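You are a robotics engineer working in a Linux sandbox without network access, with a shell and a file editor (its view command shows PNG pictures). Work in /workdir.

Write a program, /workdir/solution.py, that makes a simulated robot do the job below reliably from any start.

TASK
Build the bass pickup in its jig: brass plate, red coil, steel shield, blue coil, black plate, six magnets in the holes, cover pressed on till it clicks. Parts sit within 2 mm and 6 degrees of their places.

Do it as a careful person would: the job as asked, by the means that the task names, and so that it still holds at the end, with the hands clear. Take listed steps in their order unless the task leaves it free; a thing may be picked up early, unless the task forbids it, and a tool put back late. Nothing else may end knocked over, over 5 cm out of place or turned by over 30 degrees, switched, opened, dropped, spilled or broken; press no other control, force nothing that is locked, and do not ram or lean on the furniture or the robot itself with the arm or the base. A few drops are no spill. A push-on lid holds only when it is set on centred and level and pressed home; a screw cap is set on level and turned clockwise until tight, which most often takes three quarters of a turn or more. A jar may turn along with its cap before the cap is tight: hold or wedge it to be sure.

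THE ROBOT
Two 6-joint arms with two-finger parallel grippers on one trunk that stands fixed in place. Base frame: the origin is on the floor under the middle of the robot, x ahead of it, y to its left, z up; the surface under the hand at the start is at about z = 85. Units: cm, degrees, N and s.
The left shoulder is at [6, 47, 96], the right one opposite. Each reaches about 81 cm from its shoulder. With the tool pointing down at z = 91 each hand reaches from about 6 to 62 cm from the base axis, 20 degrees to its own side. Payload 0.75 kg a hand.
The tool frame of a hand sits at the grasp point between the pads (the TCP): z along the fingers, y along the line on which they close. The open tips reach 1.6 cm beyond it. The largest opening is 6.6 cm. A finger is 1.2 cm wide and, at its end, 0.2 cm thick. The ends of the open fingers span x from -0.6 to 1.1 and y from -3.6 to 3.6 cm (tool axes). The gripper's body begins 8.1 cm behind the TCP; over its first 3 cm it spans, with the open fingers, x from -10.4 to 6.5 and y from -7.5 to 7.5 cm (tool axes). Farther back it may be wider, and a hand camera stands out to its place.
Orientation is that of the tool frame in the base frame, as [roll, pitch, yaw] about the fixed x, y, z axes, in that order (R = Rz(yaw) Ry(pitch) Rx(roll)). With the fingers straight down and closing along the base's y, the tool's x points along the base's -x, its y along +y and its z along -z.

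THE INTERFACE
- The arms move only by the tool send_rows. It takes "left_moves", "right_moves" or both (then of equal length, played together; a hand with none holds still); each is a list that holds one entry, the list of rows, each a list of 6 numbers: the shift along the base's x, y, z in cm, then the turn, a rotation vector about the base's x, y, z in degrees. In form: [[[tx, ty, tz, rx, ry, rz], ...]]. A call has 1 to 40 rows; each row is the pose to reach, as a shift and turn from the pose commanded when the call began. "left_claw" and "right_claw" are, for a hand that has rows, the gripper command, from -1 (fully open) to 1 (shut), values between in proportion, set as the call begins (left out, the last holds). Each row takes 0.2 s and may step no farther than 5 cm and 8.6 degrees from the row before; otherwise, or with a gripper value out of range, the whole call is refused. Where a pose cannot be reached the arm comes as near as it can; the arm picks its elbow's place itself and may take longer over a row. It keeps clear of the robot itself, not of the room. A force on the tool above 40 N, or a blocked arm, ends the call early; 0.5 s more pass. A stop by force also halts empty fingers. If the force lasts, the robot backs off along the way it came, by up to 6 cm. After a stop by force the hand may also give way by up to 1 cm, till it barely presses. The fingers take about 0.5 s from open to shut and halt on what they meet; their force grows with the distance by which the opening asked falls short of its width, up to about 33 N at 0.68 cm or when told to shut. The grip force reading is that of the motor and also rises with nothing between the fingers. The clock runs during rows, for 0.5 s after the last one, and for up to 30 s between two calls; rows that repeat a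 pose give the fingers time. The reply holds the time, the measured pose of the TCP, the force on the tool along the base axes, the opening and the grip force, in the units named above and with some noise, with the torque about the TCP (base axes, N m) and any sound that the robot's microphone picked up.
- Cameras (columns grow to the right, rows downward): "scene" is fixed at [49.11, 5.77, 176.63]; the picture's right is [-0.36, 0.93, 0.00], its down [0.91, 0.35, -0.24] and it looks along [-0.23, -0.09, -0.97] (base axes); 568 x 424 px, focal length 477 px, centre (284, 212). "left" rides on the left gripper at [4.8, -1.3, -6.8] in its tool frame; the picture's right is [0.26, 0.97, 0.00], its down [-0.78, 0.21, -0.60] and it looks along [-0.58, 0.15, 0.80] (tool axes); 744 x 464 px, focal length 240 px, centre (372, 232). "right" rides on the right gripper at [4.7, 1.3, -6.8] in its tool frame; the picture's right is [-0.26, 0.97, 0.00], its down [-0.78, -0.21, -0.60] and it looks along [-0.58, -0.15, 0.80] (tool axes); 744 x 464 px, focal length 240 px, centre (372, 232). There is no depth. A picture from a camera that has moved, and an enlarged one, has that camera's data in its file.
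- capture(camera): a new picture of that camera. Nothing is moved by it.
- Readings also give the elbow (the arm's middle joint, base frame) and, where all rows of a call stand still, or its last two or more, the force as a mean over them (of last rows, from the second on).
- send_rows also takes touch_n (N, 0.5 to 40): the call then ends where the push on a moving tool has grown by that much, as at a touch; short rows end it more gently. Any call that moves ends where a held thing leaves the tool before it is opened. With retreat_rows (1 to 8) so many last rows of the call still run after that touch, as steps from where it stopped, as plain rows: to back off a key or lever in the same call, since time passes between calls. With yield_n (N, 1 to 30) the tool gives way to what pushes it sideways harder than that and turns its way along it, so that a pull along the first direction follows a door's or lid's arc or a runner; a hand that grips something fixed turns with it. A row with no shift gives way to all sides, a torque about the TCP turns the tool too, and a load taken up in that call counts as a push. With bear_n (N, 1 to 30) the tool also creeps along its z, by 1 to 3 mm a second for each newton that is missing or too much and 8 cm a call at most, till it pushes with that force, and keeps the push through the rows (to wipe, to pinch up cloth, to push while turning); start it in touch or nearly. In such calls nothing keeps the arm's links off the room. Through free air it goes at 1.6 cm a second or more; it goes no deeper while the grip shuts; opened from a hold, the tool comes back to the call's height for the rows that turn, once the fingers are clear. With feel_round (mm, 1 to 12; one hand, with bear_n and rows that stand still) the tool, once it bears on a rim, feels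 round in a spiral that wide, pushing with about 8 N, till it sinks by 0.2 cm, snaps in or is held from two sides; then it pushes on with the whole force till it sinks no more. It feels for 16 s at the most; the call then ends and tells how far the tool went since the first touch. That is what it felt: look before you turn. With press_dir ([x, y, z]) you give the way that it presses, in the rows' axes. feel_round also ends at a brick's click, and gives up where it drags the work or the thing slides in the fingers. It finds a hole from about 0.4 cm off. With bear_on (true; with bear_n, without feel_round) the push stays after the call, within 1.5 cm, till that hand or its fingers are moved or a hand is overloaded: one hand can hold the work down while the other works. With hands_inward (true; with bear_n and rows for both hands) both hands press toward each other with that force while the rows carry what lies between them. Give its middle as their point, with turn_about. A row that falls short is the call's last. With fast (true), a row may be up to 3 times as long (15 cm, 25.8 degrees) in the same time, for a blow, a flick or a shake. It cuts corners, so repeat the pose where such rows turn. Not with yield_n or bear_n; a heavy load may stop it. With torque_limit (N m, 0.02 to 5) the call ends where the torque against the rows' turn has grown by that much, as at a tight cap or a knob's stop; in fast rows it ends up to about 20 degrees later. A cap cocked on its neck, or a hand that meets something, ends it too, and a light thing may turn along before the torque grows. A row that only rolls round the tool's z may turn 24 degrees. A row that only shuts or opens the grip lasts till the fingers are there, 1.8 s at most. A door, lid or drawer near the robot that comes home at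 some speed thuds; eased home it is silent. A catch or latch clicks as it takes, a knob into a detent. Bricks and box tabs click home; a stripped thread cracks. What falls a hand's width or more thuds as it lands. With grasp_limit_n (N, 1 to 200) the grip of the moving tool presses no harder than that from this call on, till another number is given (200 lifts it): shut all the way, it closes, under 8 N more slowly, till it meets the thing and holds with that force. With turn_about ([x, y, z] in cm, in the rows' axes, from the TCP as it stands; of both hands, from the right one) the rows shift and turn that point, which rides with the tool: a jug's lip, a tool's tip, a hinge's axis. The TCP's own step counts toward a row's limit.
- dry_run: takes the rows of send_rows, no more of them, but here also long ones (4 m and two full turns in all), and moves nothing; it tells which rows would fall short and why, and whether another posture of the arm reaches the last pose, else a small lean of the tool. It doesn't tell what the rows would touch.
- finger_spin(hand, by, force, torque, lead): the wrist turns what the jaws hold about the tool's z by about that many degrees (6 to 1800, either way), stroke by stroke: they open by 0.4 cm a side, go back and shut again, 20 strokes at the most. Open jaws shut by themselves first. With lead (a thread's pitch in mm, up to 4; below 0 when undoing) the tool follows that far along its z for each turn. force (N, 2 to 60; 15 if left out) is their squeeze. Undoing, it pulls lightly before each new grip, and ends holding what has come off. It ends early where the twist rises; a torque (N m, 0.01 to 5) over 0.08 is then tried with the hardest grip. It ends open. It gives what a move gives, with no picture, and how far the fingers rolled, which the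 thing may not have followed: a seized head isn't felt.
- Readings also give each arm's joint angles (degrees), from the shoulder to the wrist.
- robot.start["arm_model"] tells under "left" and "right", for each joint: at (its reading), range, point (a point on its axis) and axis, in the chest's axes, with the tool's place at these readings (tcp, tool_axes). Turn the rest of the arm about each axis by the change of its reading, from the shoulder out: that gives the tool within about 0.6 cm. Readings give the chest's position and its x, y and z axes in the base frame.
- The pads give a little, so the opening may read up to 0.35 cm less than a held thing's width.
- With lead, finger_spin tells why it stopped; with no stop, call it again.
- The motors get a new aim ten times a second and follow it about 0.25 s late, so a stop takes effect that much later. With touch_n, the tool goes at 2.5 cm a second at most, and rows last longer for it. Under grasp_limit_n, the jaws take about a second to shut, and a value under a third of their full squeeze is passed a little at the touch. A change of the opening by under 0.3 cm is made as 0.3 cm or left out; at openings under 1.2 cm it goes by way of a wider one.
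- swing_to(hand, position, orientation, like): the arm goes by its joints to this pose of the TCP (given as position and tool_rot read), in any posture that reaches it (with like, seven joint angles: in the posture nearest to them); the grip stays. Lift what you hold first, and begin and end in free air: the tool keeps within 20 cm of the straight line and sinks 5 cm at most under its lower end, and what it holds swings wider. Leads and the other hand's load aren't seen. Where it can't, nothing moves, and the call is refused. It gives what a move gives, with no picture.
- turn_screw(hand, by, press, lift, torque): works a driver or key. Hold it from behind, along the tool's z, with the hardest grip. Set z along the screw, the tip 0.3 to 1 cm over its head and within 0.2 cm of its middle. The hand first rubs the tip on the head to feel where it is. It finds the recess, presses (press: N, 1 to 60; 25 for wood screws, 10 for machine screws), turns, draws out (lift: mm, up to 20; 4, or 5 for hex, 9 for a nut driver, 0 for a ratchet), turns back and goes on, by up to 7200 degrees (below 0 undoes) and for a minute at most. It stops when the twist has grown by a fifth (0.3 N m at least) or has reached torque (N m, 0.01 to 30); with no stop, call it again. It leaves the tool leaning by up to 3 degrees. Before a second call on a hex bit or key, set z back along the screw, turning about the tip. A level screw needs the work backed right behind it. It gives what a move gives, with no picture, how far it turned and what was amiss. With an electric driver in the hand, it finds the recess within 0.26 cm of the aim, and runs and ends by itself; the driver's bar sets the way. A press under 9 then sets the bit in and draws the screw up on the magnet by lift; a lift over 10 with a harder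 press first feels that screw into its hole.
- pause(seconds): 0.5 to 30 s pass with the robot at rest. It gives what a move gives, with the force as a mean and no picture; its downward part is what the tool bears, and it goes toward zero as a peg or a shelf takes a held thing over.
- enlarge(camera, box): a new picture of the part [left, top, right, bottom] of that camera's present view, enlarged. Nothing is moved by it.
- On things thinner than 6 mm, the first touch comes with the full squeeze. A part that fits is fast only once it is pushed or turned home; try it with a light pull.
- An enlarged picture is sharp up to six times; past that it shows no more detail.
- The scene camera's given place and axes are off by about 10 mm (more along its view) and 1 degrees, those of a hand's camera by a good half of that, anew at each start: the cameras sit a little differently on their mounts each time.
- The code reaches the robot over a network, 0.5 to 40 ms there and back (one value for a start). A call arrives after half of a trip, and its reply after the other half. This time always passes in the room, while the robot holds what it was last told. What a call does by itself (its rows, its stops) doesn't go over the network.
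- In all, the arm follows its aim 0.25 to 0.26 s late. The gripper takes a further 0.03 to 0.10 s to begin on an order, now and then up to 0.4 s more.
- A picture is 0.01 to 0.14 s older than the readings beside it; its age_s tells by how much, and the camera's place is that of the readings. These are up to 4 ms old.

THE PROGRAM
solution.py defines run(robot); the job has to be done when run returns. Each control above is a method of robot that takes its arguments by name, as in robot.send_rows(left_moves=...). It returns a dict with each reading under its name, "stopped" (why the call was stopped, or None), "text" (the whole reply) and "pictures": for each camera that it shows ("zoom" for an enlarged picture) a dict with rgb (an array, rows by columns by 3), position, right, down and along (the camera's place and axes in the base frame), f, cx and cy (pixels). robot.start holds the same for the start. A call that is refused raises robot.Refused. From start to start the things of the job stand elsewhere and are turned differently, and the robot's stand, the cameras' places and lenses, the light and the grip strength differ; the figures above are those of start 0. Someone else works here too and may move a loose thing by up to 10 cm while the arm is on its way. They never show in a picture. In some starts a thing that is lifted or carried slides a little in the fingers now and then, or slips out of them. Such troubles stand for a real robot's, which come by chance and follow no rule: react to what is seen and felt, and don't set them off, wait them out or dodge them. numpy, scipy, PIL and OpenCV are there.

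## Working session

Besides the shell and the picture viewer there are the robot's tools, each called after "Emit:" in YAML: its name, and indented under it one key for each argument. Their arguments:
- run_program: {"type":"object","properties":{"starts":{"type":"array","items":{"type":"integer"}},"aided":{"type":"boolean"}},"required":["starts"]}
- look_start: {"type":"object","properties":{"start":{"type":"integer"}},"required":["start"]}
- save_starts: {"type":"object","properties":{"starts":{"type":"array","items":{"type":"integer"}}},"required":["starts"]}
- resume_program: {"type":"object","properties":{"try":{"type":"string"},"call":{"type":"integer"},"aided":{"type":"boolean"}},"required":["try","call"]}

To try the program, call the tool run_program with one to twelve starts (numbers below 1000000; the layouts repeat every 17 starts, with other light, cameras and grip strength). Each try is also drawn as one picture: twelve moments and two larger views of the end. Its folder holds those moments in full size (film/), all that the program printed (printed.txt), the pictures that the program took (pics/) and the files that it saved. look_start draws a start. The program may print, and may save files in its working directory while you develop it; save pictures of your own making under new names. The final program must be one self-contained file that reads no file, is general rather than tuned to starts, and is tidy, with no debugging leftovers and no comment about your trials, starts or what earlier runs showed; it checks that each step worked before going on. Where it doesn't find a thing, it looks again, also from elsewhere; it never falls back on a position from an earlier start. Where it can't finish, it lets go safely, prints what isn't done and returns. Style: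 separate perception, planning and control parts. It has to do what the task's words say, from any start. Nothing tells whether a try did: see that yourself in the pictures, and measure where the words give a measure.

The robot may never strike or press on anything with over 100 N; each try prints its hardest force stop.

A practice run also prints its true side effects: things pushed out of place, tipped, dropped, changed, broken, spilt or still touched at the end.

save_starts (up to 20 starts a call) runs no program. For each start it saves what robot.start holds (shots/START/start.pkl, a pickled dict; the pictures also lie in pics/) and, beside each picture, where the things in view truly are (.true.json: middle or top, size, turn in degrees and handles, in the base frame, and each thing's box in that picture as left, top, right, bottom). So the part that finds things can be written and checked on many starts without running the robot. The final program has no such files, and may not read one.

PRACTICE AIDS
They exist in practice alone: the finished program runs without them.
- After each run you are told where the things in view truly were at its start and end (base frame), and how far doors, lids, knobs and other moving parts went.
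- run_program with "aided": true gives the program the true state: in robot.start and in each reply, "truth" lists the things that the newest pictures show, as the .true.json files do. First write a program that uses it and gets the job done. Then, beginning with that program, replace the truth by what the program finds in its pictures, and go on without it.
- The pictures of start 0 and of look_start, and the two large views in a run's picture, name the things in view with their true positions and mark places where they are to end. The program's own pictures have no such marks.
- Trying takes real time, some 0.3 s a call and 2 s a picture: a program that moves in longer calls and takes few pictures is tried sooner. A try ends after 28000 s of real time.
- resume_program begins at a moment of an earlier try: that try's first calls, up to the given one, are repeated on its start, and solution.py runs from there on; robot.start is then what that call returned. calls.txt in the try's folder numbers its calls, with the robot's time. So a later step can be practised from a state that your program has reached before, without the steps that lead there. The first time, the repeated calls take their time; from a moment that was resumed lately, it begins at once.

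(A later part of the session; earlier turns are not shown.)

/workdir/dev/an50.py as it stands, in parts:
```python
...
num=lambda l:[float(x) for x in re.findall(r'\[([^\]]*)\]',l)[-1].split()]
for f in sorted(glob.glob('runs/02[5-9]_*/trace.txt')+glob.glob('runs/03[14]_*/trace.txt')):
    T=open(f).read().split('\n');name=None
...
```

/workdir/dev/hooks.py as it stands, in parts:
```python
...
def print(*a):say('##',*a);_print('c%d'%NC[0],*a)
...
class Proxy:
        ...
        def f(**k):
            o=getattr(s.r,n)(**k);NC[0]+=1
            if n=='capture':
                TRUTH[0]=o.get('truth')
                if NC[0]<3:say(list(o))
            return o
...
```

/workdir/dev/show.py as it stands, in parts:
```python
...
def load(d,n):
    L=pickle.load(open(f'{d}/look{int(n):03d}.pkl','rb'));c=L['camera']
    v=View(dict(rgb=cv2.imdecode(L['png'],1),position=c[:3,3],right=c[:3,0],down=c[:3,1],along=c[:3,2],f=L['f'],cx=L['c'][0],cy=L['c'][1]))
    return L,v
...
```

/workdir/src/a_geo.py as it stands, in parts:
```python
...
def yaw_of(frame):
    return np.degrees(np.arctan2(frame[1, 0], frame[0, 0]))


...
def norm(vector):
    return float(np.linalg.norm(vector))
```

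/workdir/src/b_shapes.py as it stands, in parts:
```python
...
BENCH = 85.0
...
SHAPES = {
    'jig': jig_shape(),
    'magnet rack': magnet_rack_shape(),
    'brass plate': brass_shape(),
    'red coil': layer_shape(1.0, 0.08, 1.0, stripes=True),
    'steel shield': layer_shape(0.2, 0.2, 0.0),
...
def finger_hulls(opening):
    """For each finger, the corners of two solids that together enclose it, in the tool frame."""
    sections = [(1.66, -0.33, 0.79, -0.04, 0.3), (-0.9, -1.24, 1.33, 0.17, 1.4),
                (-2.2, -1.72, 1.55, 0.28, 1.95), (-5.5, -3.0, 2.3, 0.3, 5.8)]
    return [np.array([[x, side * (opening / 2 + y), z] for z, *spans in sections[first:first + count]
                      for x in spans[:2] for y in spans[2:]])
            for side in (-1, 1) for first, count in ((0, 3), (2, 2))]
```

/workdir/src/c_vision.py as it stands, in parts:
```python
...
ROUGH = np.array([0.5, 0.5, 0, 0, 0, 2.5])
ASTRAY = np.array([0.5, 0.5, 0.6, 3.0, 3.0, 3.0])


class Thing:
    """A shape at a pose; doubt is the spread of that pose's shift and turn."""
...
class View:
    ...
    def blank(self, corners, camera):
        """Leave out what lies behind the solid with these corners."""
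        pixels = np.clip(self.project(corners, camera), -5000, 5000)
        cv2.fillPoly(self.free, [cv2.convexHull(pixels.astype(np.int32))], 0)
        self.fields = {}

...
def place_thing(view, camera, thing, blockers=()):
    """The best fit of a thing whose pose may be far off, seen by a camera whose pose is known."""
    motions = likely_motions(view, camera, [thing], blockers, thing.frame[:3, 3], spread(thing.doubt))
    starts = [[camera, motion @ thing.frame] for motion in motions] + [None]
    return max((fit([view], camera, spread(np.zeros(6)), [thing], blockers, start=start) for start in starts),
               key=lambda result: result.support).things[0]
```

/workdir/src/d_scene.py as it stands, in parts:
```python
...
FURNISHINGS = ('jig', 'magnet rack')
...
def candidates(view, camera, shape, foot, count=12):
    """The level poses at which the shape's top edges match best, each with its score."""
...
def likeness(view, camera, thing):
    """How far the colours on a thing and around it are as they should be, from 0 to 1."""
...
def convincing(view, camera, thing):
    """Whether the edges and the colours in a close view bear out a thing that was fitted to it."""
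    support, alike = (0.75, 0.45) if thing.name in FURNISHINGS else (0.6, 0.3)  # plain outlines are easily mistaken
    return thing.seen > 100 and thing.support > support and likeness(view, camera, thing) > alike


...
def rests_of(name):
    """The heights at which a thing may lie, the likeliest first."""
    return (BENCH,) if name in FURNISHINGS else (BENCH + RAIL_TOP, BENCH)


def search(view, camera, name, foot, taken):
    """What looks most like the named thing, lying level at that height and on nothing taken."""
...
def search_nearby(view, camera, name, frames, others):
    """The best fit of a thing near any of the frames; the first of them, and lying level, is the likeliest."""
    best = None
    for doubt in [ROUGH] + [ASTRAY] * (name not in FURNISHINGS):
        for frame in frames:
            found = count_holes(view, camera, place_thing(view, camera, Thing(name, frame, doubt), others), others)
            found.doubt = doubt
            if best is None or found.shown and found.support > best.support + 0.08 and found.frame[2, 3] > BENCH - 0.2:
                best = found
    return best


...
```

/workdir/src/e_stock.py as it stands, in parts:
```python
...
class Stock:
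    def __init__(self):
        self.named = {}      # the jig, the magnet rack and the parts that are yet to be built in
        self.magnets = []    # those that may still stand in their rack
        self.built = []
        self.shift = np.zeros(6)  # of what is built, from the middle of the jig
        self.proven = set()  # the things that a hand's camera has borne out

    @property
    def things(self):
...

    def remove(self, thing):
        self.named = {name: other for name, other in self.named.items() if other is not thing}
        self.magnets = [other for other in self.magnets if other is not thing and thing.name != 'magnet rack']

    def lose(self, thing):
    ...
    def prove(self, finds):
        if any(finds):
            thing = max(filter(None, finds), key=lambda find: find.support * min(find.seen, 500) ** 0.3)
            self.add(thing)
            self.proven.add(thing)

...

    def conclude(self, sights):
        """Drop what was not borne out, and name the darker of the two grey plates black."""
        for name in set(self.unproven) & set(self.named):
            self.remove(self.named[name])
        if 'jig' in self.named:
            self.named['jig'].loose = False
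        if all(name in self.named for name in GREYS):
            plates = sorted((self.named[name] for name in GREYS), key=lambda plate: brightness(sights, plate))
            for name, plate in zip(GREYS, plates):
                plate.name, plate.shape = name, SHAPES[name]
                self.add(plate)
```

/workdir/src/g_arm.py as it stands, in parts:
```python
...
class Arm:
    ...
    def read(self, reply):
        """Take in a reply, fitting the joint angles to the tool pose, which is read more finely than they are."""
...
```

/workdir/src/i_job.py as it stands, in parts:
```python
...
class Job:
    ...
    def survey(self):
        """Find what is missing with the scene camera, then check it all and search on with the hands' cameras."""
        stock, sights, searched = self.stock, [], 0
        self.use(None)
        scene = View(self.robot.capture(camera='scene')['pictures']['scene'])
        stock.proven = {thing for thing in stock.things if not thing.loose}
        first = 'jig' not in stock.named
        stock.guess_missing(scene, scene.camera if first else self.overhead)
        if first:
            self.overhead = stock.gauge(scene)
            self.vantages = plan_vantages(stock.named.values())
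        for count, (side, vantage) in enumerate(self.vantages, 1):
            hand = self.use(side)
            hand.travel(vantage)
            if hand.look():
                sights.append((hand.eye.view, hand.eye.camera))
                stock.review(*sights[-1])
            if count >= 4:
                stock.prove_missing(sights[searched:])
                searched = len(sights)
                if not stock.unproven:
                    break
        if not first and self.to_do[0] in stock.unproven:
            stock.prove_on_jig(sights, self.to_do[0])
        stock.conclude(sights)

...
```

```bash
cd /workdir && cat > dev/t40.py <<'EOF'
# offline: why is a fallen part not found
exec(open('dev/show.py').read().split("if __name__")[0])
np.set_printoptions(precision=2,suppress=True,linewidth=220)
def sight(d,n):
    L,v=load(d,n);cam=L['tool']@L['mount']
    for h in finger_hulls(L['opening']):v.blank(h,L['mount'])
    return L,v,cam
def desc(t):
    return 'None' if t is None else '%s yaw %.0f roll %.0f pitch %.0f seen %d sup %.2f'%(t.frame[:3,3],yaw_of(t.frame),np.degrees(np.arcsin(t.frame[2,1])),np.degrees(np.arcsin(t.frame[2,0])),t.seen,t.support)
if __name__=='__main__' and sys.argv[1:]:
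  d,name=sys.argv[1],sys.argv[2]
  for n in sys.argv[3:]:
    L,v,cam=sight(d,n);known=[Thing(a,f) for a,f in L['post'] if a!=name and a!='magnet']
    print('look',n)
    for foot in rests_of(name):
        c=candidates(v,cam,SHAPES[name],foot)
        print('  cand',foot,' '.join('%.2f%s%d/%.2f'%(s,f[:2,3],yaw_of(f),likeness(v,cam,Thing(name,f))) for s,f in c[:6]))
        g=search(v,cam,name,foot,known);print('  search',desc(g))
        if g:
            b=search_nearby(v,cam,name,[g.frame],known);print('    nearby',desc(b),'%.2f'%likeness(v,cam,b))
            t0=time.time();b=place_thing(v,cam,Thing(name,g.frame,(.6,.6,.7,8,8,4)),known);print('    wide  ',desc(b),'%.2f'%likeness(v,cam,b),'%.1fs'%(time.time()-t0))
EOF
python dev/t40.py runs/036_start172 "brass plate" 20 21 22 23 27 28 29; python dev/t40.py runs/036_start178 "brass plate" 7 8 9 10
```

```text
look 20
  cand 86.3 0.66[42.5 15.5]3/0.22 0.66[44.75  4.75]90/0.06 0.64[41.5  12.75]0/0.00 0.60[42.25  5.75]90/0.28 0.57[40.   15.25]0/0.12 0.54[39.75 10.25]168/0.16
  search [38.02  6.23 86.3 ] yaw 137 roll 0 pitch 0 seen 288 sup 0.38
    nearby [38.14  6.54 85.77] yaw 139 roll -1 pitch 2 seen 265 sup 0.58 1.00
    wide   [37.96  6.28 86.33] yaw 139 roll 3 pitch 3 seen 275 sup 0.50 1.00 0.2s
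  cand 85.0 0.68[42.75 13.25]177/0.00 0.67[46.25  4.75]87/0.06 0.63[43.75  5.25]90/0.28 0.63[39. 10.]174/0.38 0.59[38.75  6.75]138/1.00 0.58[39.   1.5]0/0.16
  search [38.83  6.66 85.  ] yaw 137 roll -0 pitch 0 seen 264 sup 0.60
    nearby [38.83  6.66 85.  ] yaw 138 roll -0 pitch 0 seen 273 sup 0.57 1.00
    wide   [38.89  6.68 84.89] yaw 138 roll -0 pitch -0 seen 251 sup 0.58 1.00 0.2s
look 21
  cand 86.3 0.64[42.5  15.25]0/0.05 0.62[41.25 12.5 ]3/0.00 0.57[39.75 15.25]0/0.29 0.54[39.75 10.25]168/0.12 0.52[37.75 17.25]90/0.50 0.51[44.75  4.5 ]93/0.03
  search [37.96  6.27 86.3 ] yaw 138 roll -0 pitch 0 seen 403 sup 0.37
    nearby [38.24  6.58 85.71] yaw 140 roll 3 pitch 4 seen 361 sup 0.55 1.00
    wide   [38.09  6.71 85.74] yaw 142 roll 4 pitch 8 seen 363 sup 0.62 1.00 0.7s
  cand 85.0 0.64[43. 13.]3/0.00 0.60[39.   10.75]171/0.28 0.57[38.75  6.75]138/1.00 0.57[38.5 18.5]90/0.70 0.53[41.   16.25]3/0.26 0.53[39.  1.]0/0.19
  search [38.74  6.7  85.  ] yaw 137 roll 0 pitch 0 seen 376 sup 0.37
    nearby [38.65  6.78 85.  ] yaw 137 roll 0 pitch -0 seen 364 sup 0.46 1.00
    wide   [38.41  6.8  85.12] yaw 139 roll -7 pitch 2 seen 358 sup 0.61 1.00 0.5s
look 22
  cand 86.3 0.77[42.5  -9.75]0/0.03 0.72[39.75 -9.75]0/0.03 0.67[42.25 -5.5 ]177/0.03 0.66[40. -3.]174/0.06 0.63[ 40.   -13.25]177/0.00 0.57[39.75  0.75]174/0.17
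  search [53.67 -3.38 86.3 ] yaw 105 roll -0 pitch -0 seen 208 sup 0.39
    nearby [53.24 -2.86 85.89] yaw 106 roll 0 pitch -4 seen 213 sup 0.52 0.91
    wide   [53.88 -3.98 86.56] yaw 106 roll 4 pitch 1 seen 186 sup 0.60 0.81 0.1s
  cand 85.0 0.76[ 44.25 -10.25]0/0.00 0.66[ 40.75 -10.  ]0/0.00 0.63[41.75 -2.25]168/0.00 0.62[42.75 -6.75]177/0.00 0.61[54.75 -3.25]99/0.94 0.60[ 25.75 -13.  ]87/0.00
  search [54.81 -3.25 85.  ] yaw 99 roll 0 pitch 0 seen 199 sup 0.49
    nearby [54.78 -3.4  85.  ] yaw 99 roll -0 pitch -0 seen 199 sup 0.37 0.94
    wide   [54.4 -2.6 84.4] yaw 99 roll 1 pitch -2 seen 192 sup 0.40 0.97 0.0s
look 23
  cand 86.3 0.74[42.5  -9.75]0/0.03 0.74[39.75 -9.75]0/0.06 0.68[41.25 -5.75]174/0.06 0.67[40. -3.]174/0.12 0.60[38.  6.]90/0.41 0.58[39.75  0.75]174/0.33
  search [53.57 -3.51 86.3 ] yaw 102 roll -0 pitch 0 seen 251 sup 0.34
    nearby [53.15 -3.59 86.3 ] yaw 103 roll -0 pitch -0 seen 245 sup 0.43 0.91
    wide   [53.76 -3.41 86.33] yaw 101 roll 17 pitch 4 seen 357 sup 0.40 0.88 0.1s
  cand 85.0 0.74[ 44.   -10.25]0/0.03 0.70[41.75 -2.25]168/0.00 0.66[ 40.   -10.25]0/0.00 0.62[42.5  -6.75]177/0.00 0.59[54.75 -3.25]99/0.91 0.57[39.   1.5]0/0.21
  search [54.75 -3.34 85.  ] yaw 98 roll -0 pitch 0 seen 247 sup 0.48
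    nearby [55.51 -4.45 85.  ] yaw 98 roll 0 pitch 0 seen 224 sup 0.48 0.91
    wide   [54.61 -3.59 84.97] yaw 99 roll -3 pitch -8 seen 243 sup 0.50 0.91 0.1s
look 27
  cand 86.3 0.77[40.25 15.75]0/0.12 0.65[42.75 15.5 ]0/0.06 0.62[41.75 19.5 ]0/1.00 0.59[41.25 13.  ]0/0.00 0.57[38.75 28.  ]90/0.00 0.54[42.25  6.5 ]87/0.60
  search [51.83 22.52 86.3 ] yaw 90 roll -0 pitch 0 seen 242 sup 0.18
    nearby [50.75 22.14 86.3 ] yaw 89 roll 0 pitch 0 seen 262 sup 0.22 0.91
    wide   [51.02 22.57 85.34] yaw 90 roll -1 pitch 1 seen 236 sup 0.34 0.69 0.1s
  cand 85.0 0.69[44.25 15.5 ]0/0.03 0.69[41.   15.75]177/0.03 0.63[55.75 23.25]90/1.00 0.58[41.5 19.5]0/1.00 0.57[59.5 23. ]90/1.00 0.56[39.    6.25]96/0.50
  search [55.98 23.26 85.  ] yaw 90 roll -0 pitch -0 seen 212 sup 0.25
    nearby [56.03 22.49 85.  ] yaw 90 roll -0 pitch -0 seen 218 sup 0.31 1.00
    wide   [55.96 23.28 84.8 ] yaw 89 roll -10 pitch -0 seen 214 sup 0.33 1.00 0.1s
look 28
  cand 86.3 0.78[42.5  15.75]0/0.16 0.71[39.5  15.75]0/0.09 0.59[42.   12.75]0/0.00 0.59[44.75 20.  ]0/1.00 0.51[26.75 14.75]0/0.16 0.51[ 28.75 -12.  ]90/0.00
  search None
  cand 85.0 0.75[43.75 16.  ]0/0.09 0.64[40.75 16.  ]177/0.09 0.62[39.25  9.75]174/0.34 0.61[43.25 13.  ]177/0.00 0.55[27.25 15.  ]6/0.09 0.54[44.5  20.75]0/1.00
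  search [54.88 23.03 85.  ] yaw 90 roll -0 pitch 0 seen 143 sup 0.20
    nearby [54.75 23.09 85.  ] yaw 89 roll -0 pitch 0 seen 159 sup 0.30 1.00
    wide   [54.47 22.87 83.87] yaw 91 roll -1 pitch -12 seen 152 sup 0.35 0.91 0.0s
look 29
  cand 86.3 0.64[41.25 12.75]0/0.00 0.61[43.5  15.75]0/0.56 0.60[40.25 15.25]0/0.30 0.60[42.75  5.75]87/0.22 0.55[38.    6.75]138/1.00 0.54[43.75  1.25]177/0.16
  search [38.11  6.78 86.3 ] yaw 138 roll -0 pitch 0 seen 444 sup 0.32
    nearby [38.02  6.42 86.15] yaw 140 roll 3 pitch 4 seen 435 sup 0.63 1.00
    wide   [37.94  6.43 86.27] yaw 141 roll 4 pitch 6 seen 436 sup 0.69 1.00 0.8s
  cand 85.0 0.70[42.   13.25]177/0.00 0.66[38.5   9.75]174/0.41 0.65[43.5   5.25]90/0.28 0.63[44.25 16.  ]174/0.52 0.60[41.  16.5]3/0.77 0.56[39.25  6.25]90/0.50
  search [41.46 21.93 85.  ] yaw 0 roll 0 pitch 0 seen 225 sup 0.19
    nearby [41.46 21.94 85.  ] yaw 0 roll 0 pitch 0 seen 1 sup 0.05 1.00
    wide   [41.46 21.94 85.01] yaw 0 roll 0 pitch -0 seen 1 sup 0.02 1.00 0.0s
look 7
  cand 86.3 0.75[50.75  3.5 ]90/0.31 0.70[48.25 14.25]3/0.75 0.63[49.   11.25]177/0.00 0.61[48.25  8.  ]0/0.19 0.60[46.  -1.5]3/0.08 0.60[39.75  8.  ]90/0.97
  search [48.25 14.22 86.3 ] yaw 3 roll 0 pitch -0 seen 245 sup 0.14
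    nearby [48.   14.06 86.3 ] yaw -0 roll -0 pitch -0 seen 239 sup 0.31 0.62
    wide   [48.88 13.81 86.84] yaw 2 roll -8 pitch -5 seen 241 sup 0.39 0.72 0.1s
  cand 85.0 0.79[49.75 15.  ]0/0.81 0.73[40.5   8.25]90/0.97 0.68[52.25  3.5 ]87/0.22 0.66[50.75 12.  ]177/0.00 0.63[49.5  8.5]177/0.09 0.62[49.  6.]90/0.06
  search [40.53  8.19 85.  ] yaw 91 roll -0 pitch -0 seen 336 sup 0.21
    nearby [41.3   8.14 85.  ] yaw 89 roll -0 pitch 0 seen 321 sup 0.50 1.00
    wide   [40.49  8.19 85.43] yaw 90 roll -16 pitch 0 seen 331 sup 0.67 0.97 0.2s
look 8
  cand 86.3 0.65[49.   11.25]177/0.00 0.60[43.75  1.75]0/0.38 0.59[47.5  6.5]90/0.09 0.59[50.75  5.75]90/0.50 0.59[40.  8.]90/1.00 0.59[48.25 13.75]9/0.45
  search [40.09  7.96 86.3 ] yaw 90 roll -0 pitch 0 seen 517 sup 0.29
    nearby [40.1  7.9 86.3] yaw 90 roll 0 pitch -0 seen 494 sup 0.39 1.00
    wide   [40.42  8.24 85.61] yaw 89 roll -17 pitch -1 seen 581 sup 0.68 1.00 0.3s
  cand 85.0 0.72[49.75 14.75]6/0.44 0.66[40.5   8.25]90/1.00 0.63[49.75  9.75]168/0.09 0.62[49.    6.25]90/0.16 0.61[44.25  1.5 ]0/0.34 0.61[51.5 12. ]0/0.00
  search [40.51  8.22 85.  ] yaw 91 roll -0 pitch -0 seen 459 sup 0.18
    nearby [40.82  9.03 85.  ] yaw 89 roll -0 pitch -0 seen 437 sup 0.37 1.00
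    wide   [40.47  8.2  85.48] yaw 90 roll -17 pitch 1 seen 576 sup 0.69 1.00 0.3s
look 9
  cand 86.3 0.75[46. -5.]0/0.09 0.73[ 45.75 -11.25]0/0.06 0.72[ 48.25 -11.  ]0/0.00 0.68[39.75  7.75]90/1.00 0.67[48.5  -5.25]0/0.06 0.65[47.75 -8.  ]0/0.00
  search [39.87  7.79 86.3 ] yaw 90 roll -0 pitch -0 seen 405 sup 0.35
    nearby [39.99  7.85 86.3 ] yaw 89 roll -0 pitch -0 seen 403 sup 0.45 1.00
    wide   [39.77  7.55 87.02] yaw 87 roll -21 pitch -4 seen 523 sup 0.61 1.00 0.6s
  cand 85.0 0.81[ 49.5  -11.75]0/0.06 0.78[49.5  -5.25]0/0.09 0.70[47. -5.]177/0.09 0.68[49.25 -8.  ]174/0.03 0.66[40.5  8.5]93/1.00 0.63[ 47.  -11.5]177/0.09
  search [40.5   8.51 85.  ] yaw 93 roll -0 pitch 0 seen 376 sup 0.35
    nearby [40.69  8.65 85.  ] yaw 92 roll -0 pitch 0 seen 390 sup 0.42 1.00
    wide   [40.69  7.57 85.42] yaw 95 roll 5 pitch 8 seen 385 sup 0.59 1.00 0.5s
look 10
  cand 86.3 0.75[47.75 -5.  ]0/0.06 0.74[47.75 -8.  ]177/0.00 0.70[ 45.75 -11.25]0/0.09 0.63[ 48.25 -11.  ]0/0.00 0.62[44.    3.25]90/0.04 0.58[46.25 -1.75]174/0.12
  search [ 64.69 -15.24  86.3 ] yaw 1 roll 0 pitch -0 seen 187 sup 0.42
    nearby [ 64.19 -15.58  86.3 ] yaw 3 roll 0 pitch -0 seen 188 sup 0.38 0.88
    wide   [ 65.24 -14.08  86.85] yaw 2 roll -8 pitch -12 seen 174 sup 0.52 0.75 0.2s
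  cand 85.0 0.82[ 49.5  -11.75]177/0.06 0.77[49.5  -5.25]0/0.09 0.68[47. -5.]177/0.22 0.66[ 46.25 -11.75]0/0.09 0.64[49.5 -8.5]177/0.00 0.64[44.75  3.75]87/0.14
  search [62.67 -5.12 85.  ] yaw 174 roll -0 pitch 0 seen 208 sup 0.25
    nearby [63.67 -5.2  85.  ] yaw 174 roll -0 pitch 0 seen 207 sup 0.37 1.00
    wide   [62.97 -5.12 86.08] yaw 173 roll 0 pitch 24 seen 202 sup 0.52 1.00 0.1s
```

```bash
cd /workdir && cp -r src src_bak36 && cat src/a_geo.py && grep -c "do not get down" runs/03[1-6]_*/printed.txt | grep -v ":0"; grep -h "pickup parts rack\|\"rack" -A12 shots/0/pics/000_scene.true.json | head -40; python - <<'EOF'
import json
for i in (0,3,10):
    for t in json.load(open(f'/workdir/shots/{i}/pics/000_scene.true.json'))['things']:
        if 'rack' in t['name'] or 'jig' in t['name']:print(i,{k:t[k] for k in t if k!='box'})
EOF
```

```text
"""Builds a bass pickup in its jig: five layers, six magnets and the cover.

Everything is found by fitting modelled edges to pictures. The same fits tell where each hand truly is and how
it holds a part, so every part is lined up by sight, lowered by feel, and inspected before the next is fetched.
"""

import copy
from dataclasses import dataclass

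import cv2
import numpy as np
from scipy.linalg import block_diag
from scipy.spatial.transform import Rotation


class Trouble(Exception):
    """A step did not work out."""


class Lost(Trouble):
    """The pictures do not agree with what is believed of the bench."""


class Missing(Trouble):
    def __init__(self, thing):
        super().__init__(f'the {thing.name} is not where it was')
        self.thing = thing


# ======================================================================================
# Rigid-body helpers. Poses are 4x4 matrices; lengths are in cm and angles in degrees.
# ======================================================================================

def turn(vector):
    """Rotation matrix of a rotation vector."""
    return cv2.Rodrigues(np.radians(np.asarray(vector, float)))[0]


def turn_vector(matrix):
    return Rotation.from_matrix(matrix).as_rotvec(degrees=True)


def pose(position=(0, 0, 0), rotation=None):
    result = np.eye(4)
    result[:3, 3] = position
    if rotation is not None:
        result[:3, :3] = rotation
    return result


def flat_pose(position, yaw):
    return pose(position, turn([0, 0, yaw]))


def inverse(frame):
    rotation = frame[:3, :3].T
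    return pose(-rotation @ frame[:3, 3], rotation)


def apply(frame, points):
    return np.asarray(points, float) @ frame[:3, :3].T + frame[:3, 3]


def difference(goal, frame):
    """Shift and turn, in the outer axes, that take frame to goal."""
    return np.r_[goal[:3, 3] - frame[:3, 3], turn_vector(goal[:3, :3] @ frame[:3, :3].T)]


def moved(frame, step):
    """Frame shifted and turned about its own origin, in the outer axes."""
    rotation = turn(step[3:]) @ frame[:3, :3] if len(step) > 3 else frame[:3, :3]
    return pose(frame[:3, 3] + step[:3], rotation)


def raised(frame, height):
    return moved(frame, [0, 0, height])


def yaw_of(frame):
    return np.degrees(np.arctan2(frame[1, 0], frame[0, 0]))


def wrap(angle, period=360.0):
    return (angle + period / 2) % period - period / 2


def norm(vector):
    return float(np.linalg.norm(vector))

runs/036_start178/printed.txt:6
{"time_s": 0.0, "things": [{"name": "brass plate", "centre": [48.1, 5.5, 87.7], "size": [13.2, 3.4, 2.9], "yaw": 1.0, "tilt": 0, "foot_top_z": [86.3, 89.2], "box": [270, 282, 312, 358]}, {"name": "red coil", "centre": [48.2, -7.3, 86.8], "size": [12.2, 2.7, 1.0], "yaw": 1.0, "tilt": 0, "foot_top_z": [86.3, 87.3], "box": [207, 261, 245, 328]}, {"name": "steel shield", "centre": [48.3, -13.5, 86.4], "size": [12.2, 2.7, 0.2], "yaw": 1.0, "tilt": 0, "foot_top_z": [86.3, 86.5], "box": [176, 250, 214, 316]}, {"name": "blue coil", "centre": [48.1, 11.9, 86.8], "size": [12.2, 2.7, 1.0], "yaw": 1.0, "tilt": 0, "foot_top_z": [86.3, 87.3], "box": [307, 298, 343, 368]}, {"name": "black plate", "centre": [48.2, -1.1, 86.4], "size": [12.2, 2.7, 0.2], "yaw": 1.0, "tilt": 0, "foot_top_z": [86.3, 86.5], "box": [239, 274, 276, 341]}, {"name": "pole magnet", "centre": [33.2, -12.6, 86.9], "size": [1.0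, 1.0, 2.8], "yaw": -90.0, "tilt": 0, "foot_top_z": [85.5, 88.3], "box": [228, 206, 234, 213]}, {"name": "pole magnet", "centre": [33.2, -16.6, 86.9], "size": [1.0, 1.0, 2.8], "yaw": -90.0, "tilt": 0, "foot_top_z": [85.5, 88.3], "box": [209, 198, 215, 206]}, {"name": "pole magnet", "centre": [33.2, -20.6, 86.9], "size": [1.0, 1.0, 2.8], "yaw": -90.0, "tilt": 0, "foot_top_z": [85.5, 88.3], "box": [189, 191, 196, 198]}, {"name": "pole magnet", "centre": [37.0, -12.6, 86.9], "size": [1.0, 1.0, 2.8], "yaw": -90.0, "tilt": 0, "foot_top_z": [85.5, 88.3], "box": [220, 224, 227, 231]}, {"name": "pole magnet", "centre": [37.0, -16.6, 86.9], "size": [1.0, 1.0, 2.8], "yaw": -90.0, "tilt": 0, "foot_top_z": [85.5, 88.3], "box": [200, 217, 207, 224]}, {"name": "pole magnet", "centre": [37.0, -20.6, 86.9], "size": [1.0, 1.0, 2.8], "yaw": -90.0, "tilt": 0, "foot_top_z": [85.5, 88.3], "box": [181, 209, 188, 216]}, {"name": "pickup cover", "centre": [48.0, 18.5, 87.6], "size": [13.0, 3.4, 2.7], "yaw": 1.0, "tilt": 0, "foot_top_z": [86.3, 89.0], "box": [339, 308, 382, 387]}, {"name": "magnet rack", "centre": [35.1, -16.6, 85.7], "size": [11.6, 6.8, 1.4], "yaw": -90.0, "tilt": 0, "foot_top_z": [85.0, 86.4], "box": [174, 186, 244, 240]}, {"name": "pickup parts rack", "centre": [48.1, 2.3, 85.6], "size": [38.0, 13.6, 1.3], "yaw": -89.0, "tilt": 0, "foot_top_z": [85.0, 86.3], "box": [167, 244, 385, 388]}, {"name": "sanding block", "centre": [63.0, -1.0, 86.5], "size": [11.0, 6.2, 3.0], "yaw": -10.0, "tilt": 0, "foot_top_z": [85.0, 88.0], "box": [194, 350, 258, 424]}, {"name": "felt buffing block", "centre": [63.0, -13.0, 86.5], "size": [6.0, 4.5, 3.0], "yaw": -78.0, "tilt": 0, "foot_top_z": [85.0, 88.0], "box": [144, 345, 185, 377]}]}
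0 {'name': 'magnet rack', 'centre': [35.1, -16.6, 85.7], 'size': [11.6, 6.8, 1.4], 'yaw': -90.0, 'tilt': 0, 'foot_top_z': [85.0, 86.4]}
0 {'name': 'pickup parts rack', 'centre': [48.1, 2.3, 85.6], 'size': [38.0, 13.6, 1.3], 'yaw': -89.0, 'tilt': 0, 'foot_top_z': [85.0, 86.3]}
3 {'name': 'magnet rack', 'centre': [34.7, -13.6, 85.7], 'size': [11.6, 6.8, 1.4], 'yaw': -81.0, 'tilt': 0, 'foot_top_z': [85.0, 86.4]}
3 {'name': 'pickup parts rack', 'centre': [47.5, 2.6, 85.6], 'size': [38.0, 13.6, 1.3], 'yaw': -89.0, 'tilt': 0, 'foot_top_z': [85.0, 86.3]}
10 {'name': 'magnet rack', 'centre': [38.7, -20.2, 85.7], 'size': [11.6, 6.8, 1.4], 'yaw': -96.0, 'tilt': 0, 'foot_top_z': [85.0, 86.4]}
10 {'name': 'pickup parts rack', 'centre': [52.8, -4.5, 85.6], 'size': [38.0, 13.6, 1.3], 'yaw': -93.0, 'tilt': 0, 'foot_top_z': [85.0, 86.3]}
```

```bash
cd /workdir && python - <<'EOF'
import re
p='src/c_vision.py';s=open(p).read()
s=s.replace("ASTRAY = np.array([0.5, 0.5, 0.6, 3.0, 3.0, 3.0])\n","ASTRAY = np.array([0.5, 0.5, 0.6, 3.0, 3.0, 3.0])\nFALLEN = np.array([0.6, 0.6, 0.7, 9.0, 9.0, 4.0])\n")
open(p,'w').write(s)
EOF
cat > dev/t41.py <<'EOF'
# offline: suspects of fallen parts
exec(open('dev/t40.py').read().split("if __name__")[0])
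import re
def fallen_near(view,camera,name,place,others):
    finds=[]
    for foot in (BENCH+.4,BENCH+1.6):
        near=[(score*likeness(view,camera,Thing(name,f)),f) for score,f in candidates(view,camera,SHAPES[name],foot,40) if norm(f[:2,3]-place[:2])<10]
        for score,f in sorted(near,key=lambda x:-x[0])[:2]:
            if score>.2:
                t=place_thing(view,camera,Thing(name,f,FALLEN),others)
                finds.append((t.support**3*likeness(view,camera,t)*t.seen**.5,t))
    return finds
cases=[('036_start172','brass plate',20,29),('036_start178','brass plate',7,16),('030_start129','brass plate',0,0),('030_start132','brass plate',0,0),('030_start131','red coil',0,0),('030_start128','red coil',0,0),('030_start130','steel shield',0,0),('030_start135','steel shield',0,0),('035_start165','red coil',0,0)]
for d,name,a,b in cases:
    d='runs/'+d;tr=open(d+'/trace.txt').read()
    if not a:
        i=tr.index('DROP '+name) if 'DROP '+name in tr else tr.index('left the tool');i=tr.index('== survey',i);j=tr.index('unproven',i)
        ns=[int(x) for x in re.findall(r'  L(\d+) ',tr[i:j])];a,b=ns[0],ns[-1]
    T=None;finds=[];t0=time.time()
    for n in range(a,b+1):
        L=load(d,n)[0];tt={t['name']:t for t in L['truth']};J=[k for k in tt if 'jig' in k]
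        if name in tt and J and T is None:T=tt[name];place=np.array(T['centre'])+dict(L['post'])['jig'][:3,3]-np.array(tt[J[0]]['centre'])*[1,1,0]-[0,0,85]
    print(d,name,place,'yaw',T['yaw'],'tilt',T['tilt'],T['foot_top_z'],a,b)
    for n in range(a,b+1):
        L,v,cam=sight(d,n);known=[Thing(x,f) for x,f in L['post'] if x!=name and x!='magnet']
        finds+=[(s,t,n) for s,t in fallen_near(v,cam,name,place+[2,-1,0],known)]
    for s,t,n in sorted(finds,key=lambda x:-x[0])[:5]:print('   %.1f'%s,n,desc(t))
    print('   %.0fs'%(time.time()-t0))
EOF
python dev/t41.py
```

```text
Traceback (most recent call last):
  File "/workdir/dev/t41.py", line 2, in <module>
    exec(open('dev/t40.py').read().split("if __name__")[0])
    ~~~~^^^^^^^^^^^^^^^^^^^^^^^^^^^^^^^^^^^^^^^^^^^^^^^^^^^
  File "<string>", line 2
    exec(open('dev/show.py').read().split("
                                          ^
SyntaxError: unterminated string literal (detected at line 2)
```

```bash
cd /workdir && sed -i "2s/.*/exec(open('dev\/t40.py').read().rsplit('if __name__',1)[0])/" dev/t41.py && python dev/t41.py
```

```text
Traceback (most recent call last):
  File "/workdir/dev/t41.py", line 23, in <module>
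    print(d,name,place,'yaw',T['yaw'],'tilt',T['tilt'],T['foot_top_z'],a,b)
                 ^^^^^
NameError: name 'place' is not defined. Did you mean: 'slice'?
```

```bash
cd /workdir && python - <<'EOF'
import pickle
for n in (20,21,22):
    L=pickle.load(open('runs/036_start172/look%03d.pkl'%n,'rb'));print([(t['name'],t['centre'],t['tilt']) for t in L['truth'] if 'magnet' not in t['name']])
EOF
```

```text
[('brass plate', [38.7, 6.2, 87.7], 7), ('red coil', [41.7, -6.8, 86.8], 0), ('steel shield', [41.7, -13.0, 86.4], 0), ('blue coil', [41.6, 12.4, 86.8], 0), ('black plate', [41.6, -2.5, 86.4], 0), ('pickup cover', [41.6, 19.0, 87.6], 0), ('pickup parts rack', [41.7, 2.8, 85.6], 0), ('sanding block', [58.0, -1.0, 86.5], 0), ('felt buffing block', [58.0, -13.0, 86.5], 0), ('wax tin lid', [60.0, -23.0, 87.9], 0), ('wax tin', [60.0, -23.0, 86.4], 0)]
[('brass plate', [38.7, 6.2, 87.7], 7), ('red coil', [41.7, -6.8, 86.8], 0), ('steel shield', [41.7, -13.0, 86.4], 0), ('blue coil', [41.6, 12.4, 86.8], 0), ('black plate', [41.6, -2.5, 86.4], 0), ('pickup cover', [41.6, 19.0, 87.6], 0), ('pickup parts rack', [41.7, 2.8, 85.6], 0), ('sanding block', [58.0, -1.0, 86.5], 0), ('felt buffing block', [58.0, -13.0, 86.5], 0), ('maple test block', [68.0, 21.0, 86.5], 0), ('wax tin lid', [60.0, -23.0, 87.9], 0), ('wax tin', [60.0, -23.0, 86.4], 0), ('mixing cup', [70.0, -9.0, 87.3], 0)]
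[('brass plate', [38.7, 6.2, 87.7], 7), ('red coil', [41.7, -6.8, 86.8], 0), ('steel shield', [41.7, -13.0, 86.4], 0), ('blue coil', [41.6, 12.4, 86.8], 0), ('black plate', [41.6, -2.5, 86.4], 0), ('pickup cover', [41.6, 19.0, 87.6], 0), ('pickup parts rack', [41.7, 2.8, 85.6], 0), ('sanding block', [58.0, -1.0, 86.5], 0), ('felt buffing block', [58.0, -13.0, 86.5], 0)]
```

```bash
cd /workdir && python - <<'EOF'
p='dev/t41.py';s=open(p).read()
s=s.replace("J=[k for k in tt if 'jig' in k]","J=[k for k in tt if 'cover' in k and 'cover' in dict(L['post'])]").replace("dict(L['post'])['jig'][:3,3]-np.array(tt[J[0]]['centre'])*[1,1,0]-[0,0,85]","(dict(L['post'])['cover'][:3,3]-np.array(tt[J[0]]['centre']))*[1,1,0]")
open(p,'w').write(s)
EOF
python dev/t41.py
```

```text
runs/036_start172 brass plate [38.19  6.41 87.7 ] yaw -38.0 tilt 7 [85.5, 89.8] 20 29
   9.2 24 [38.6   7.47 85.11] yaw 141 roll 1 pitch 5 seen 441 sup 0.76
   4.9 20 [37.84  6.55 86.11] yaw 141 roll 2 pitch 7 seen 281 sup 0.66
   4.7 22 [37.7   6.19 86.31] yaw 138 roll 4 pitch 5 seen 383 sup 0.62
   4.5 22 [38.41  6.86 85.56] yaw 139 roll 5 pitch 4 seen 358 sup 0.62
   4.1 29 [37.99  6.5  86.03] yaw 141 roll 3 pitch 4 seen 446 sup 0.58
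   58s
runs/036_start178 brass plate [40.03  8.22 86.9 ] yaw -90.0 tilt 17 [85.0, 88.8] 7 16
   16.6 10 [40.41  8.15 85.59] yaw 89 roll -17 pitch -1 seen 688 sup 0.86
   16.5 10 [40.4   8.15 85.6 ] yaw 89 roll -17 pitch -1 seen 626 sup 0.87
   7.8 8 [40.47  8.21 85.49] yaw 90 roll -17 pitch 0 seen 594 sup 0.68
   6.7 7 [40.47  8.18 85.45] yaw 91 roll -15 pitch 1 seen 325 sup 0.73
   5.9 16 [40.49  8.17 85.28] yaw 90 roll -16 pitch 2 seen 607 sup 0.62
   57s
runs/030_start129 brass plate [45.14 -4.26 87.1 ] yaw 88.0 tilt 25 [85.0, 89.2] 7 16
   7.2 9 [44.23 -4.01 85.71] yaw 84 roll 21 pitch -1 seen 554 sup 0.68
   5.8 16 [43.93 -3.75 86.52] yaw 89 roll 24 pitch 4 seen 687 sup 0.60
   4.8 10 [40.73 -2.55 86.81] yaw 88 roll -10 pitch -0 seen 429 sup 0.62
   4.5 7 [43.24 -3.49 87.24] yaw 91 roll 25 pitch 6 seen 535 sup 0.58
   2.9 10 [44.19 -4.05 85.38] yaw 87 roll 11 pitch 1 seen 567 sup 0.50
   57s
runs/030_start132 brass plate [42.58  1.35 86.2 ] yaw -90.0 tilt 113 [84.1, 88.3] 7 16
   2.5 10 [36.33 -3.91 86.51] yaw 88 roll -1 pitch -9 seen 374 sup 0.54
   2.5 15 [42.06  1.44 85.49] yaw 90 roll -2 pitch -0 seen 144 sup 0.59
   2.3 7 [35.78 -0.6  87.44] yaw 89 roll -4 pitch -2 seen 457 sup 0.50
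   2.0 8 [40.7   1.05 87.52] yaw 99 roll -4 pitch 13 seen 488 sup 0.45
   2.0 15 [35.6  -0.26 87.05] yaw 89 roll -14 pitch -1 seen 340 sup 0.51
   52s
runs/030_start131 red coil [33.83  4.99 86.  ] yaw 86.0 tilt 178 [85.4, 86.5] 14 17
   25.0 16 [34.05  4.98 85.52] yaw 87 roll 2 pitch -0 seen 1127 sup 0.91
   22.9 16 [34.18  5.02 85.34] yaw 88 roll 1 pitch 1 seen 1112 sup 0.88
   21.0 17 [34.14  4.99 85.43] yaw 87 roll -0 pitch 1 seen 1605 sup 0.81
   20.3 17 [34.09  4.97 85.51] yaw 87 roll 0 pitch -0 seen 1607 sup 0.80
   18.4 15 [34.06  4.98 85.48] yaw 87 roll 3 pitch -0 seen 1455 sup 0.78
   20s
runs/030_start128 red coil [40.56  6.69 85.9 ] yaw 92.0 tilt 166 [85.0, 86.8] 14 17
   22.5 16 [40.45  6.8  85.27] yaw 92 roll -7 pitch 0 seen 1242 sup 0.86
   22.1 16 [40.3   6.73 85.48] yaw 91 roll -6 pitch -1 seen 1245 sup 0.86
   21.4 17 [40.49  6.81 85.23] yaw 92 roll -10 pitch 1 seen 1740 sup 0.80
   18.7 17 [40.46  6.78 85.36] yaw 91 roll -12 pitch -0 seen 1770 sup 0.76
   17.8 15 [40.47  6.78 85.45] yaw 91 roll -14 pitch -1 seen 1630 sup 0.80
   21s
runs/030_start130 steel shield [36.76  4.13 85.4 ] yaw 91.0 tilt 12 [85.0, 85.8] 37 40
   19.7 40 [36.72  4.02 85.45] yaw 90 roll -12 pitch -0 seen 550 sup 0.94
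   19.5 37 [36.74  4.05 85.43] yaw 91 roll -11 pitch 0 seen 447 sup 0.97
   18.4 37 [36.66  4.04 85.58] yaw 92 roll -11 pitch 2 seen 435 sup 0.96
   17.4 40 [36.76  4.03 85.38] yaw 91 roll -10 pitch 0 seen 680 sup 0.87
   17.3 39 [36.73  4.03 85.44] yaw 90 roll -10 pitch -1 seen 390 sup 0.96
   9s
runs/030_start135 steel shield [29.36  3.35 85.1 ] yaw 91.0 tilt 0 [85.0, 85.2] 25 30
   7.5 30 [29.19  3.41 85.24] yaw 90 roll 0 pitch -0 seen 365 sup 0.73
   4.8 30 [28.77  2.57 86.38] yaw 89 roll 5 pitch -4 seen 360 sup 0.63
   3.3 30 [28.46  0.38 87.2 ] yaw 88 roll 6 pitch -6 seen 367 sup 0.56
   3.3 30 [28.88  1.11 86.12] yaw 89 roll 4 pitch -4 seen 355 sup 0.56
   1.4 25 [38.31  6.22 86.72] yaw 88 roll 2 pitch -5 seen 427 sup 0.41
   11s
runs/035_start165 red coil [37.26 -3.09 86.8 ] yaw 40.0 tilt 19 [85.0, 88.5] 14 17
   20.4 17 [37.39 -3.1  86.2 ] yaw 40 roll -4 pitch 9 seen 1405 sup 0.82
   18.1 15 [37.41 -3.14 86.53] yaw 41 roll -21 pitch 10 seen 1645 sup 0.76
   17.7 16 [37.47 -3.14 86.2 ] yaw 40 roll -10 pitch 8 seen 1062 sup 0.82
   17.7 15 [37.52 -3.29 86.34] yaw 40 roll -23 pitch 9 seen 1622 sup 0.76
   17.1 16 [37.37 -3.11 86.33] yaw 39 roll -8 pitch 7 seen 1067 sup 0.81
   9s
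```

```bash
cd /workdir && python - <<'EOF'
p='src/d_scene.py';s=open(p).read()
s=s.replace("""    for doubt in [ROUGH] + [ASTRAY] * (name not in FURNISHINGS):
        for frame in frames:
""","""    for doubt in [ROUGH] if name in FURNISHINGS else [ROUGH, ASTRAY, FALLEN]:
        for frame in frames if doubt is not FALLEN or name != 'magnet' and best and best.support < 0.6 else ():
""")
open(p,'w').write(s)
EOF
grep -n "search_nearby\|look_closer" src/*.py; cat dev/fuzz.py | head -60
```

```text
src/d_scene.py:156:def search_nearby(view, camera, name, frames, others):
src/d_scene.py:171:    best = search_nearby(view, camera, name, [guess.frame for guess in guesses if guess], known)
src/e_eye.py:131:    def look_closer(self, thing, guesses, others):
src/e_eye.py:134:        found = search_nearby(self.view, self.camera, thing.name, guesses, others)
src/h_hand.py:91:            self.eye.look_closer(thing, [thing.frame] + others, self.stock.things)
src/i_job.py:82:            eye.look_closer(thing, [raised(seat, handling.entry / 2)], self.stock.things)
# offline: stand-in robot; pictures from a real run by nearest pose, spoiled at random
import sys,pickle,glob,random,traceback,time
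exec(open('/workdir/solution.py').read())
import json
from PIL import Image
class Refused(Exception):pass
class Fake:
    Refused=Refused
    def __init__(s,d,seed,bad):
        s.rng=random.Random(seed);s.bad=bad
        s.start=pickle.load(open('/workdir/shots/%d/start.pkl'%(int(d.split('start')[1])%17),'rb'))
        s.arms={k:Arm(s,k) for k in('left','right')}
        s.state={k:v for k,v in s.start.items() if k!='pictures'};s.n=0
        s.looks=[pickle.load(open(f,'rb')) for f in sorted(glob.glob(d+'/look*.pkl'))]
        f=sorted(glob.glob(d+'/pics/*scene.png'))[1];s.scene=json.load(open(f[:-3]+'json'));s.scene['rgb']=np.array(Image.open(f).convert('RGB'))
    def send_rows(s,**k):
        s.n+=1
        if s.n>700:raise SystemExit
        side='left' if 'left_moves' in k else 'right';a=s.arms[side]
        if s.rng.random()<s.bad/20:raise Refused('fuzz')
        q=s.state[side+'_joint angles'];q0=np.array(q)[JOINTS]
        goal=moved(a.kinematics.forward(q0)[0],np.array(k[side+'_moves'][0][-1]))
        q1=a.kinematics.solve(goal,q0)
        if q1 is None:q1=q0
        q=np.array(q,float);q[JOINTS]=q1;F=a.kinematics.forward(q1)[0]
        s.state.update({side+'_joint angles':q.tolist(),side+'_position':F[:3,3].tolist(),side+'_tool_rot':Rotation.from_matrix(F[:3,:3]).as_euler('xyz',degrees=True).tolist()})
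        if side+'_claw' in k:
            o=(1-k[side+'_claw'])/2*6.6
            s.state[side+'_opening']=o if o>0 else s.rng.choice([0,2.6,2.6,3.3,3.3,.85])
        return dict(s.state,stopped='fuzz' if s.rng.random()<s.bad/20 else None,text='')
    def capture(s,camera):
        if camera=='scene':P=dict(s.scene)
        else:
            q=np.array(s.state[camera+'_joint angles'])[JOINTS]
            L=min((L for L in s.looks if L['side']==camera),key=lambda L:norm(L['q']-q))
            P=dict(s.start['pictures'][camera],rgb=cv2.imdecode(L['png'],1),f=L['f'],cx=L['c'][0],cy=L['c'][1])
        r=s.rng.random()
        if r<s.bad/2:P['rgb']=0*P['rgb']+s.rng.choice([0,128,255])
        elif r<s.bad:P['rgb']=np.random.randint(0,255,P['rgb'].shape).astype(np.uint8)
        return dict(s.state,pictures={camera:P})
Hand.calibrate=lambda self:None
ATTEMPTS=4
for seed in range(int(sys.argv[1]),int(sys.argv[2])):
    rng=random.Random(seed);d=rng.choice(sorted(glob.glob('/workdir/runs/031_*')));bad=rng.choice([0,.1,.3,.6,1.0])
    r=Fake(d,seed,bad);t=time.time();out=[];_p=print
    print=lambda *a:out.append(a[0][:70])
    try:run(r)
    except SystemExit:out.append('cut')
    except Exception:out.append('CRASH '+traceback.format_exc()[-900:])
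    print=_p;print(seed,bad,r.n,'%.0fs'%(time.time()-t),[o.replace('Trying again, as ','')[:45] if not o.startswith('CRASH') else o for o in out],flush=True)
```

```bash
cd /workdir && cp src_bak36/d_scene.py src/d_scene.py && python - <<'EOF'
p='src/d_scene.py';s=open(p).read()
s+='''

def search_fallen(view, camera, name, place, others):
    """The fits of a part that may lean on anything near the place, each with its merit."""
    frames = []
    for foot in (BENCH + 0.4, BENCH + 1.6):
        near = [(score * likeness(view, camera, Thing(name, frame)), frame)
                for score, frame in candidates(view, camera, SHAPES[name], foot, 40)
                if norm(frame[:2, 3] - place[:2, 3]) < 10]
        frames += [frame for score, frame in sorted(near, key=itemgetter(0))[-2:] if score > 0.2]
    finds = [place_thing(view, camera, Thing(name, frame, FALLEN), others) for frame in [place] + frames]
    return [(find.support ** 3 * find.seen ** 0.5 * likeness(view, camera, find), find) for find in finds
            if find.shown and all(norm(find.frame[:2, 3] - other.frame[:2, 3]) > 1.5 for other in others)]
'''
open(p,'w').write(s)
p='src/a_geo.py';s=open(p).read()
s=s.replace("from dataclasses import dataclass\n","from dataclasses import dataclass\nfrom operator import itemgetter\n")
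open(p,'w').write(s)

p='src/e_stock.py';s=open(p).read()
s=s.replace("""        self.proven = set()  # the things that a hand's camera has borne out
""","""        self.proven = set()  # the things that a hand's camera has borne out
        self.last_known = {}  # the poses of the things that have left their places
""")
s=s.replace("""    def remove(self, thing):
""","""    def remove(self, thing):
        if thing in self.proven:
            self.last_known[thing.name] = thing.frame
""")
s=s.replace("""    def conclude(self, sights):
""",'''    def suspect(self, sights, name):
        """The three likeliest poses, well apart, at which a part may have fallen."""
        finds = [find for sight in sights for find in search_fallen(*sight, name, self.last_known[name], self.others(name))]
        frames = []
        for _, find in sorted(finds, key=itemgetter(0), reverse=True):
            if all(norm(find.frame[:2, 3] - frame[:2, 3]) > 3 for frame in frames):
                frames.append(find.frame)
        return frames[:3]

    def prove_fallen(self, view, camera, name, frame):
        finds = search_fallen(view, camera, name, frame, self.others(name))
        self.prove([find for _, find in finds if find.support > 0.65 and convincing(view, camera, find)])

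    def conclude(self, sights):
''')
open(p,'w').write(s)
EOF
sed -n 1,60p src/e_stock.py
```

```text
# ======================================================================================
# Perception, part 4: what lies where.
# ======================================================================================

FENCE_PLAY = np.array([0.06, 0.06, 0, 0, 0, 0.4])  # how far the brass plate can shift and turn in the jig


class Stock:
    def __init__(self):
        self.named = {}      # the jig, the magnet rack and the parts that are yet to be built in
        self.magnets = []    # those that may still stand in their rack
        self.built = []
        self.shift = np.zeros(6)  # of what is built, from the middle of the jig
        self.proven = set()  # the things that a hand's camera has borne out
        self.last_known = {}  # the poses of the things that have left their places

    @property
    def things(self):
        return list(self.named.values()) + self.magnets + self.built

    @property
    def stack(self):
        """The frame of the pickup that is being built."""
        return raised(moved(self.named['jig'].frame, self.shift), JIG_TOP)

    @property
    def unproven(self):
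        done = [thing.name for thing in self.built]
        return [name for name in TINTS if self.named.get(name) not in self.proven and name not in done]

    @property
    def jig_astray(self):
        """Whether the latest look should have shown the jig, and showed neither it nor what is built in it."""
        jig, stacked = self.named['jig'], any(part.seen > 400 and part.support > 0.7 for part in self.built)
        return jig.seen > 150 and not jig.shown and not stacked

    def add(self, thing):
        thing.loose = True
        if thing.name == 'magnet':
            self.magnets.append(thing)
        else:
            self.named[thing.name] = thing
        if thing.name == 'magnet rack':
            self.magnets = []
            for socket in SOCKETS:
                self.add(Thing('magnet', thing.frame @ pose(socket), ROUGH))

    def remove(self, thing):
        if thing in self.proven:
            self.last_known[thing.name] = thing.frame
        self.named = {name: other for name, other in self.named.items() if other is not thing}
        self.magnets = [other for other in self.magnets if other is not thing and thing.name != 'magnet rack']

    def lose(self, thing):
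        """Forget a thing that was not where it should be; with a magnet, what else was amiss at its rack."""
        self.remove(thing)
        if thing.name == 'magnet':
            for other in self.things:
```

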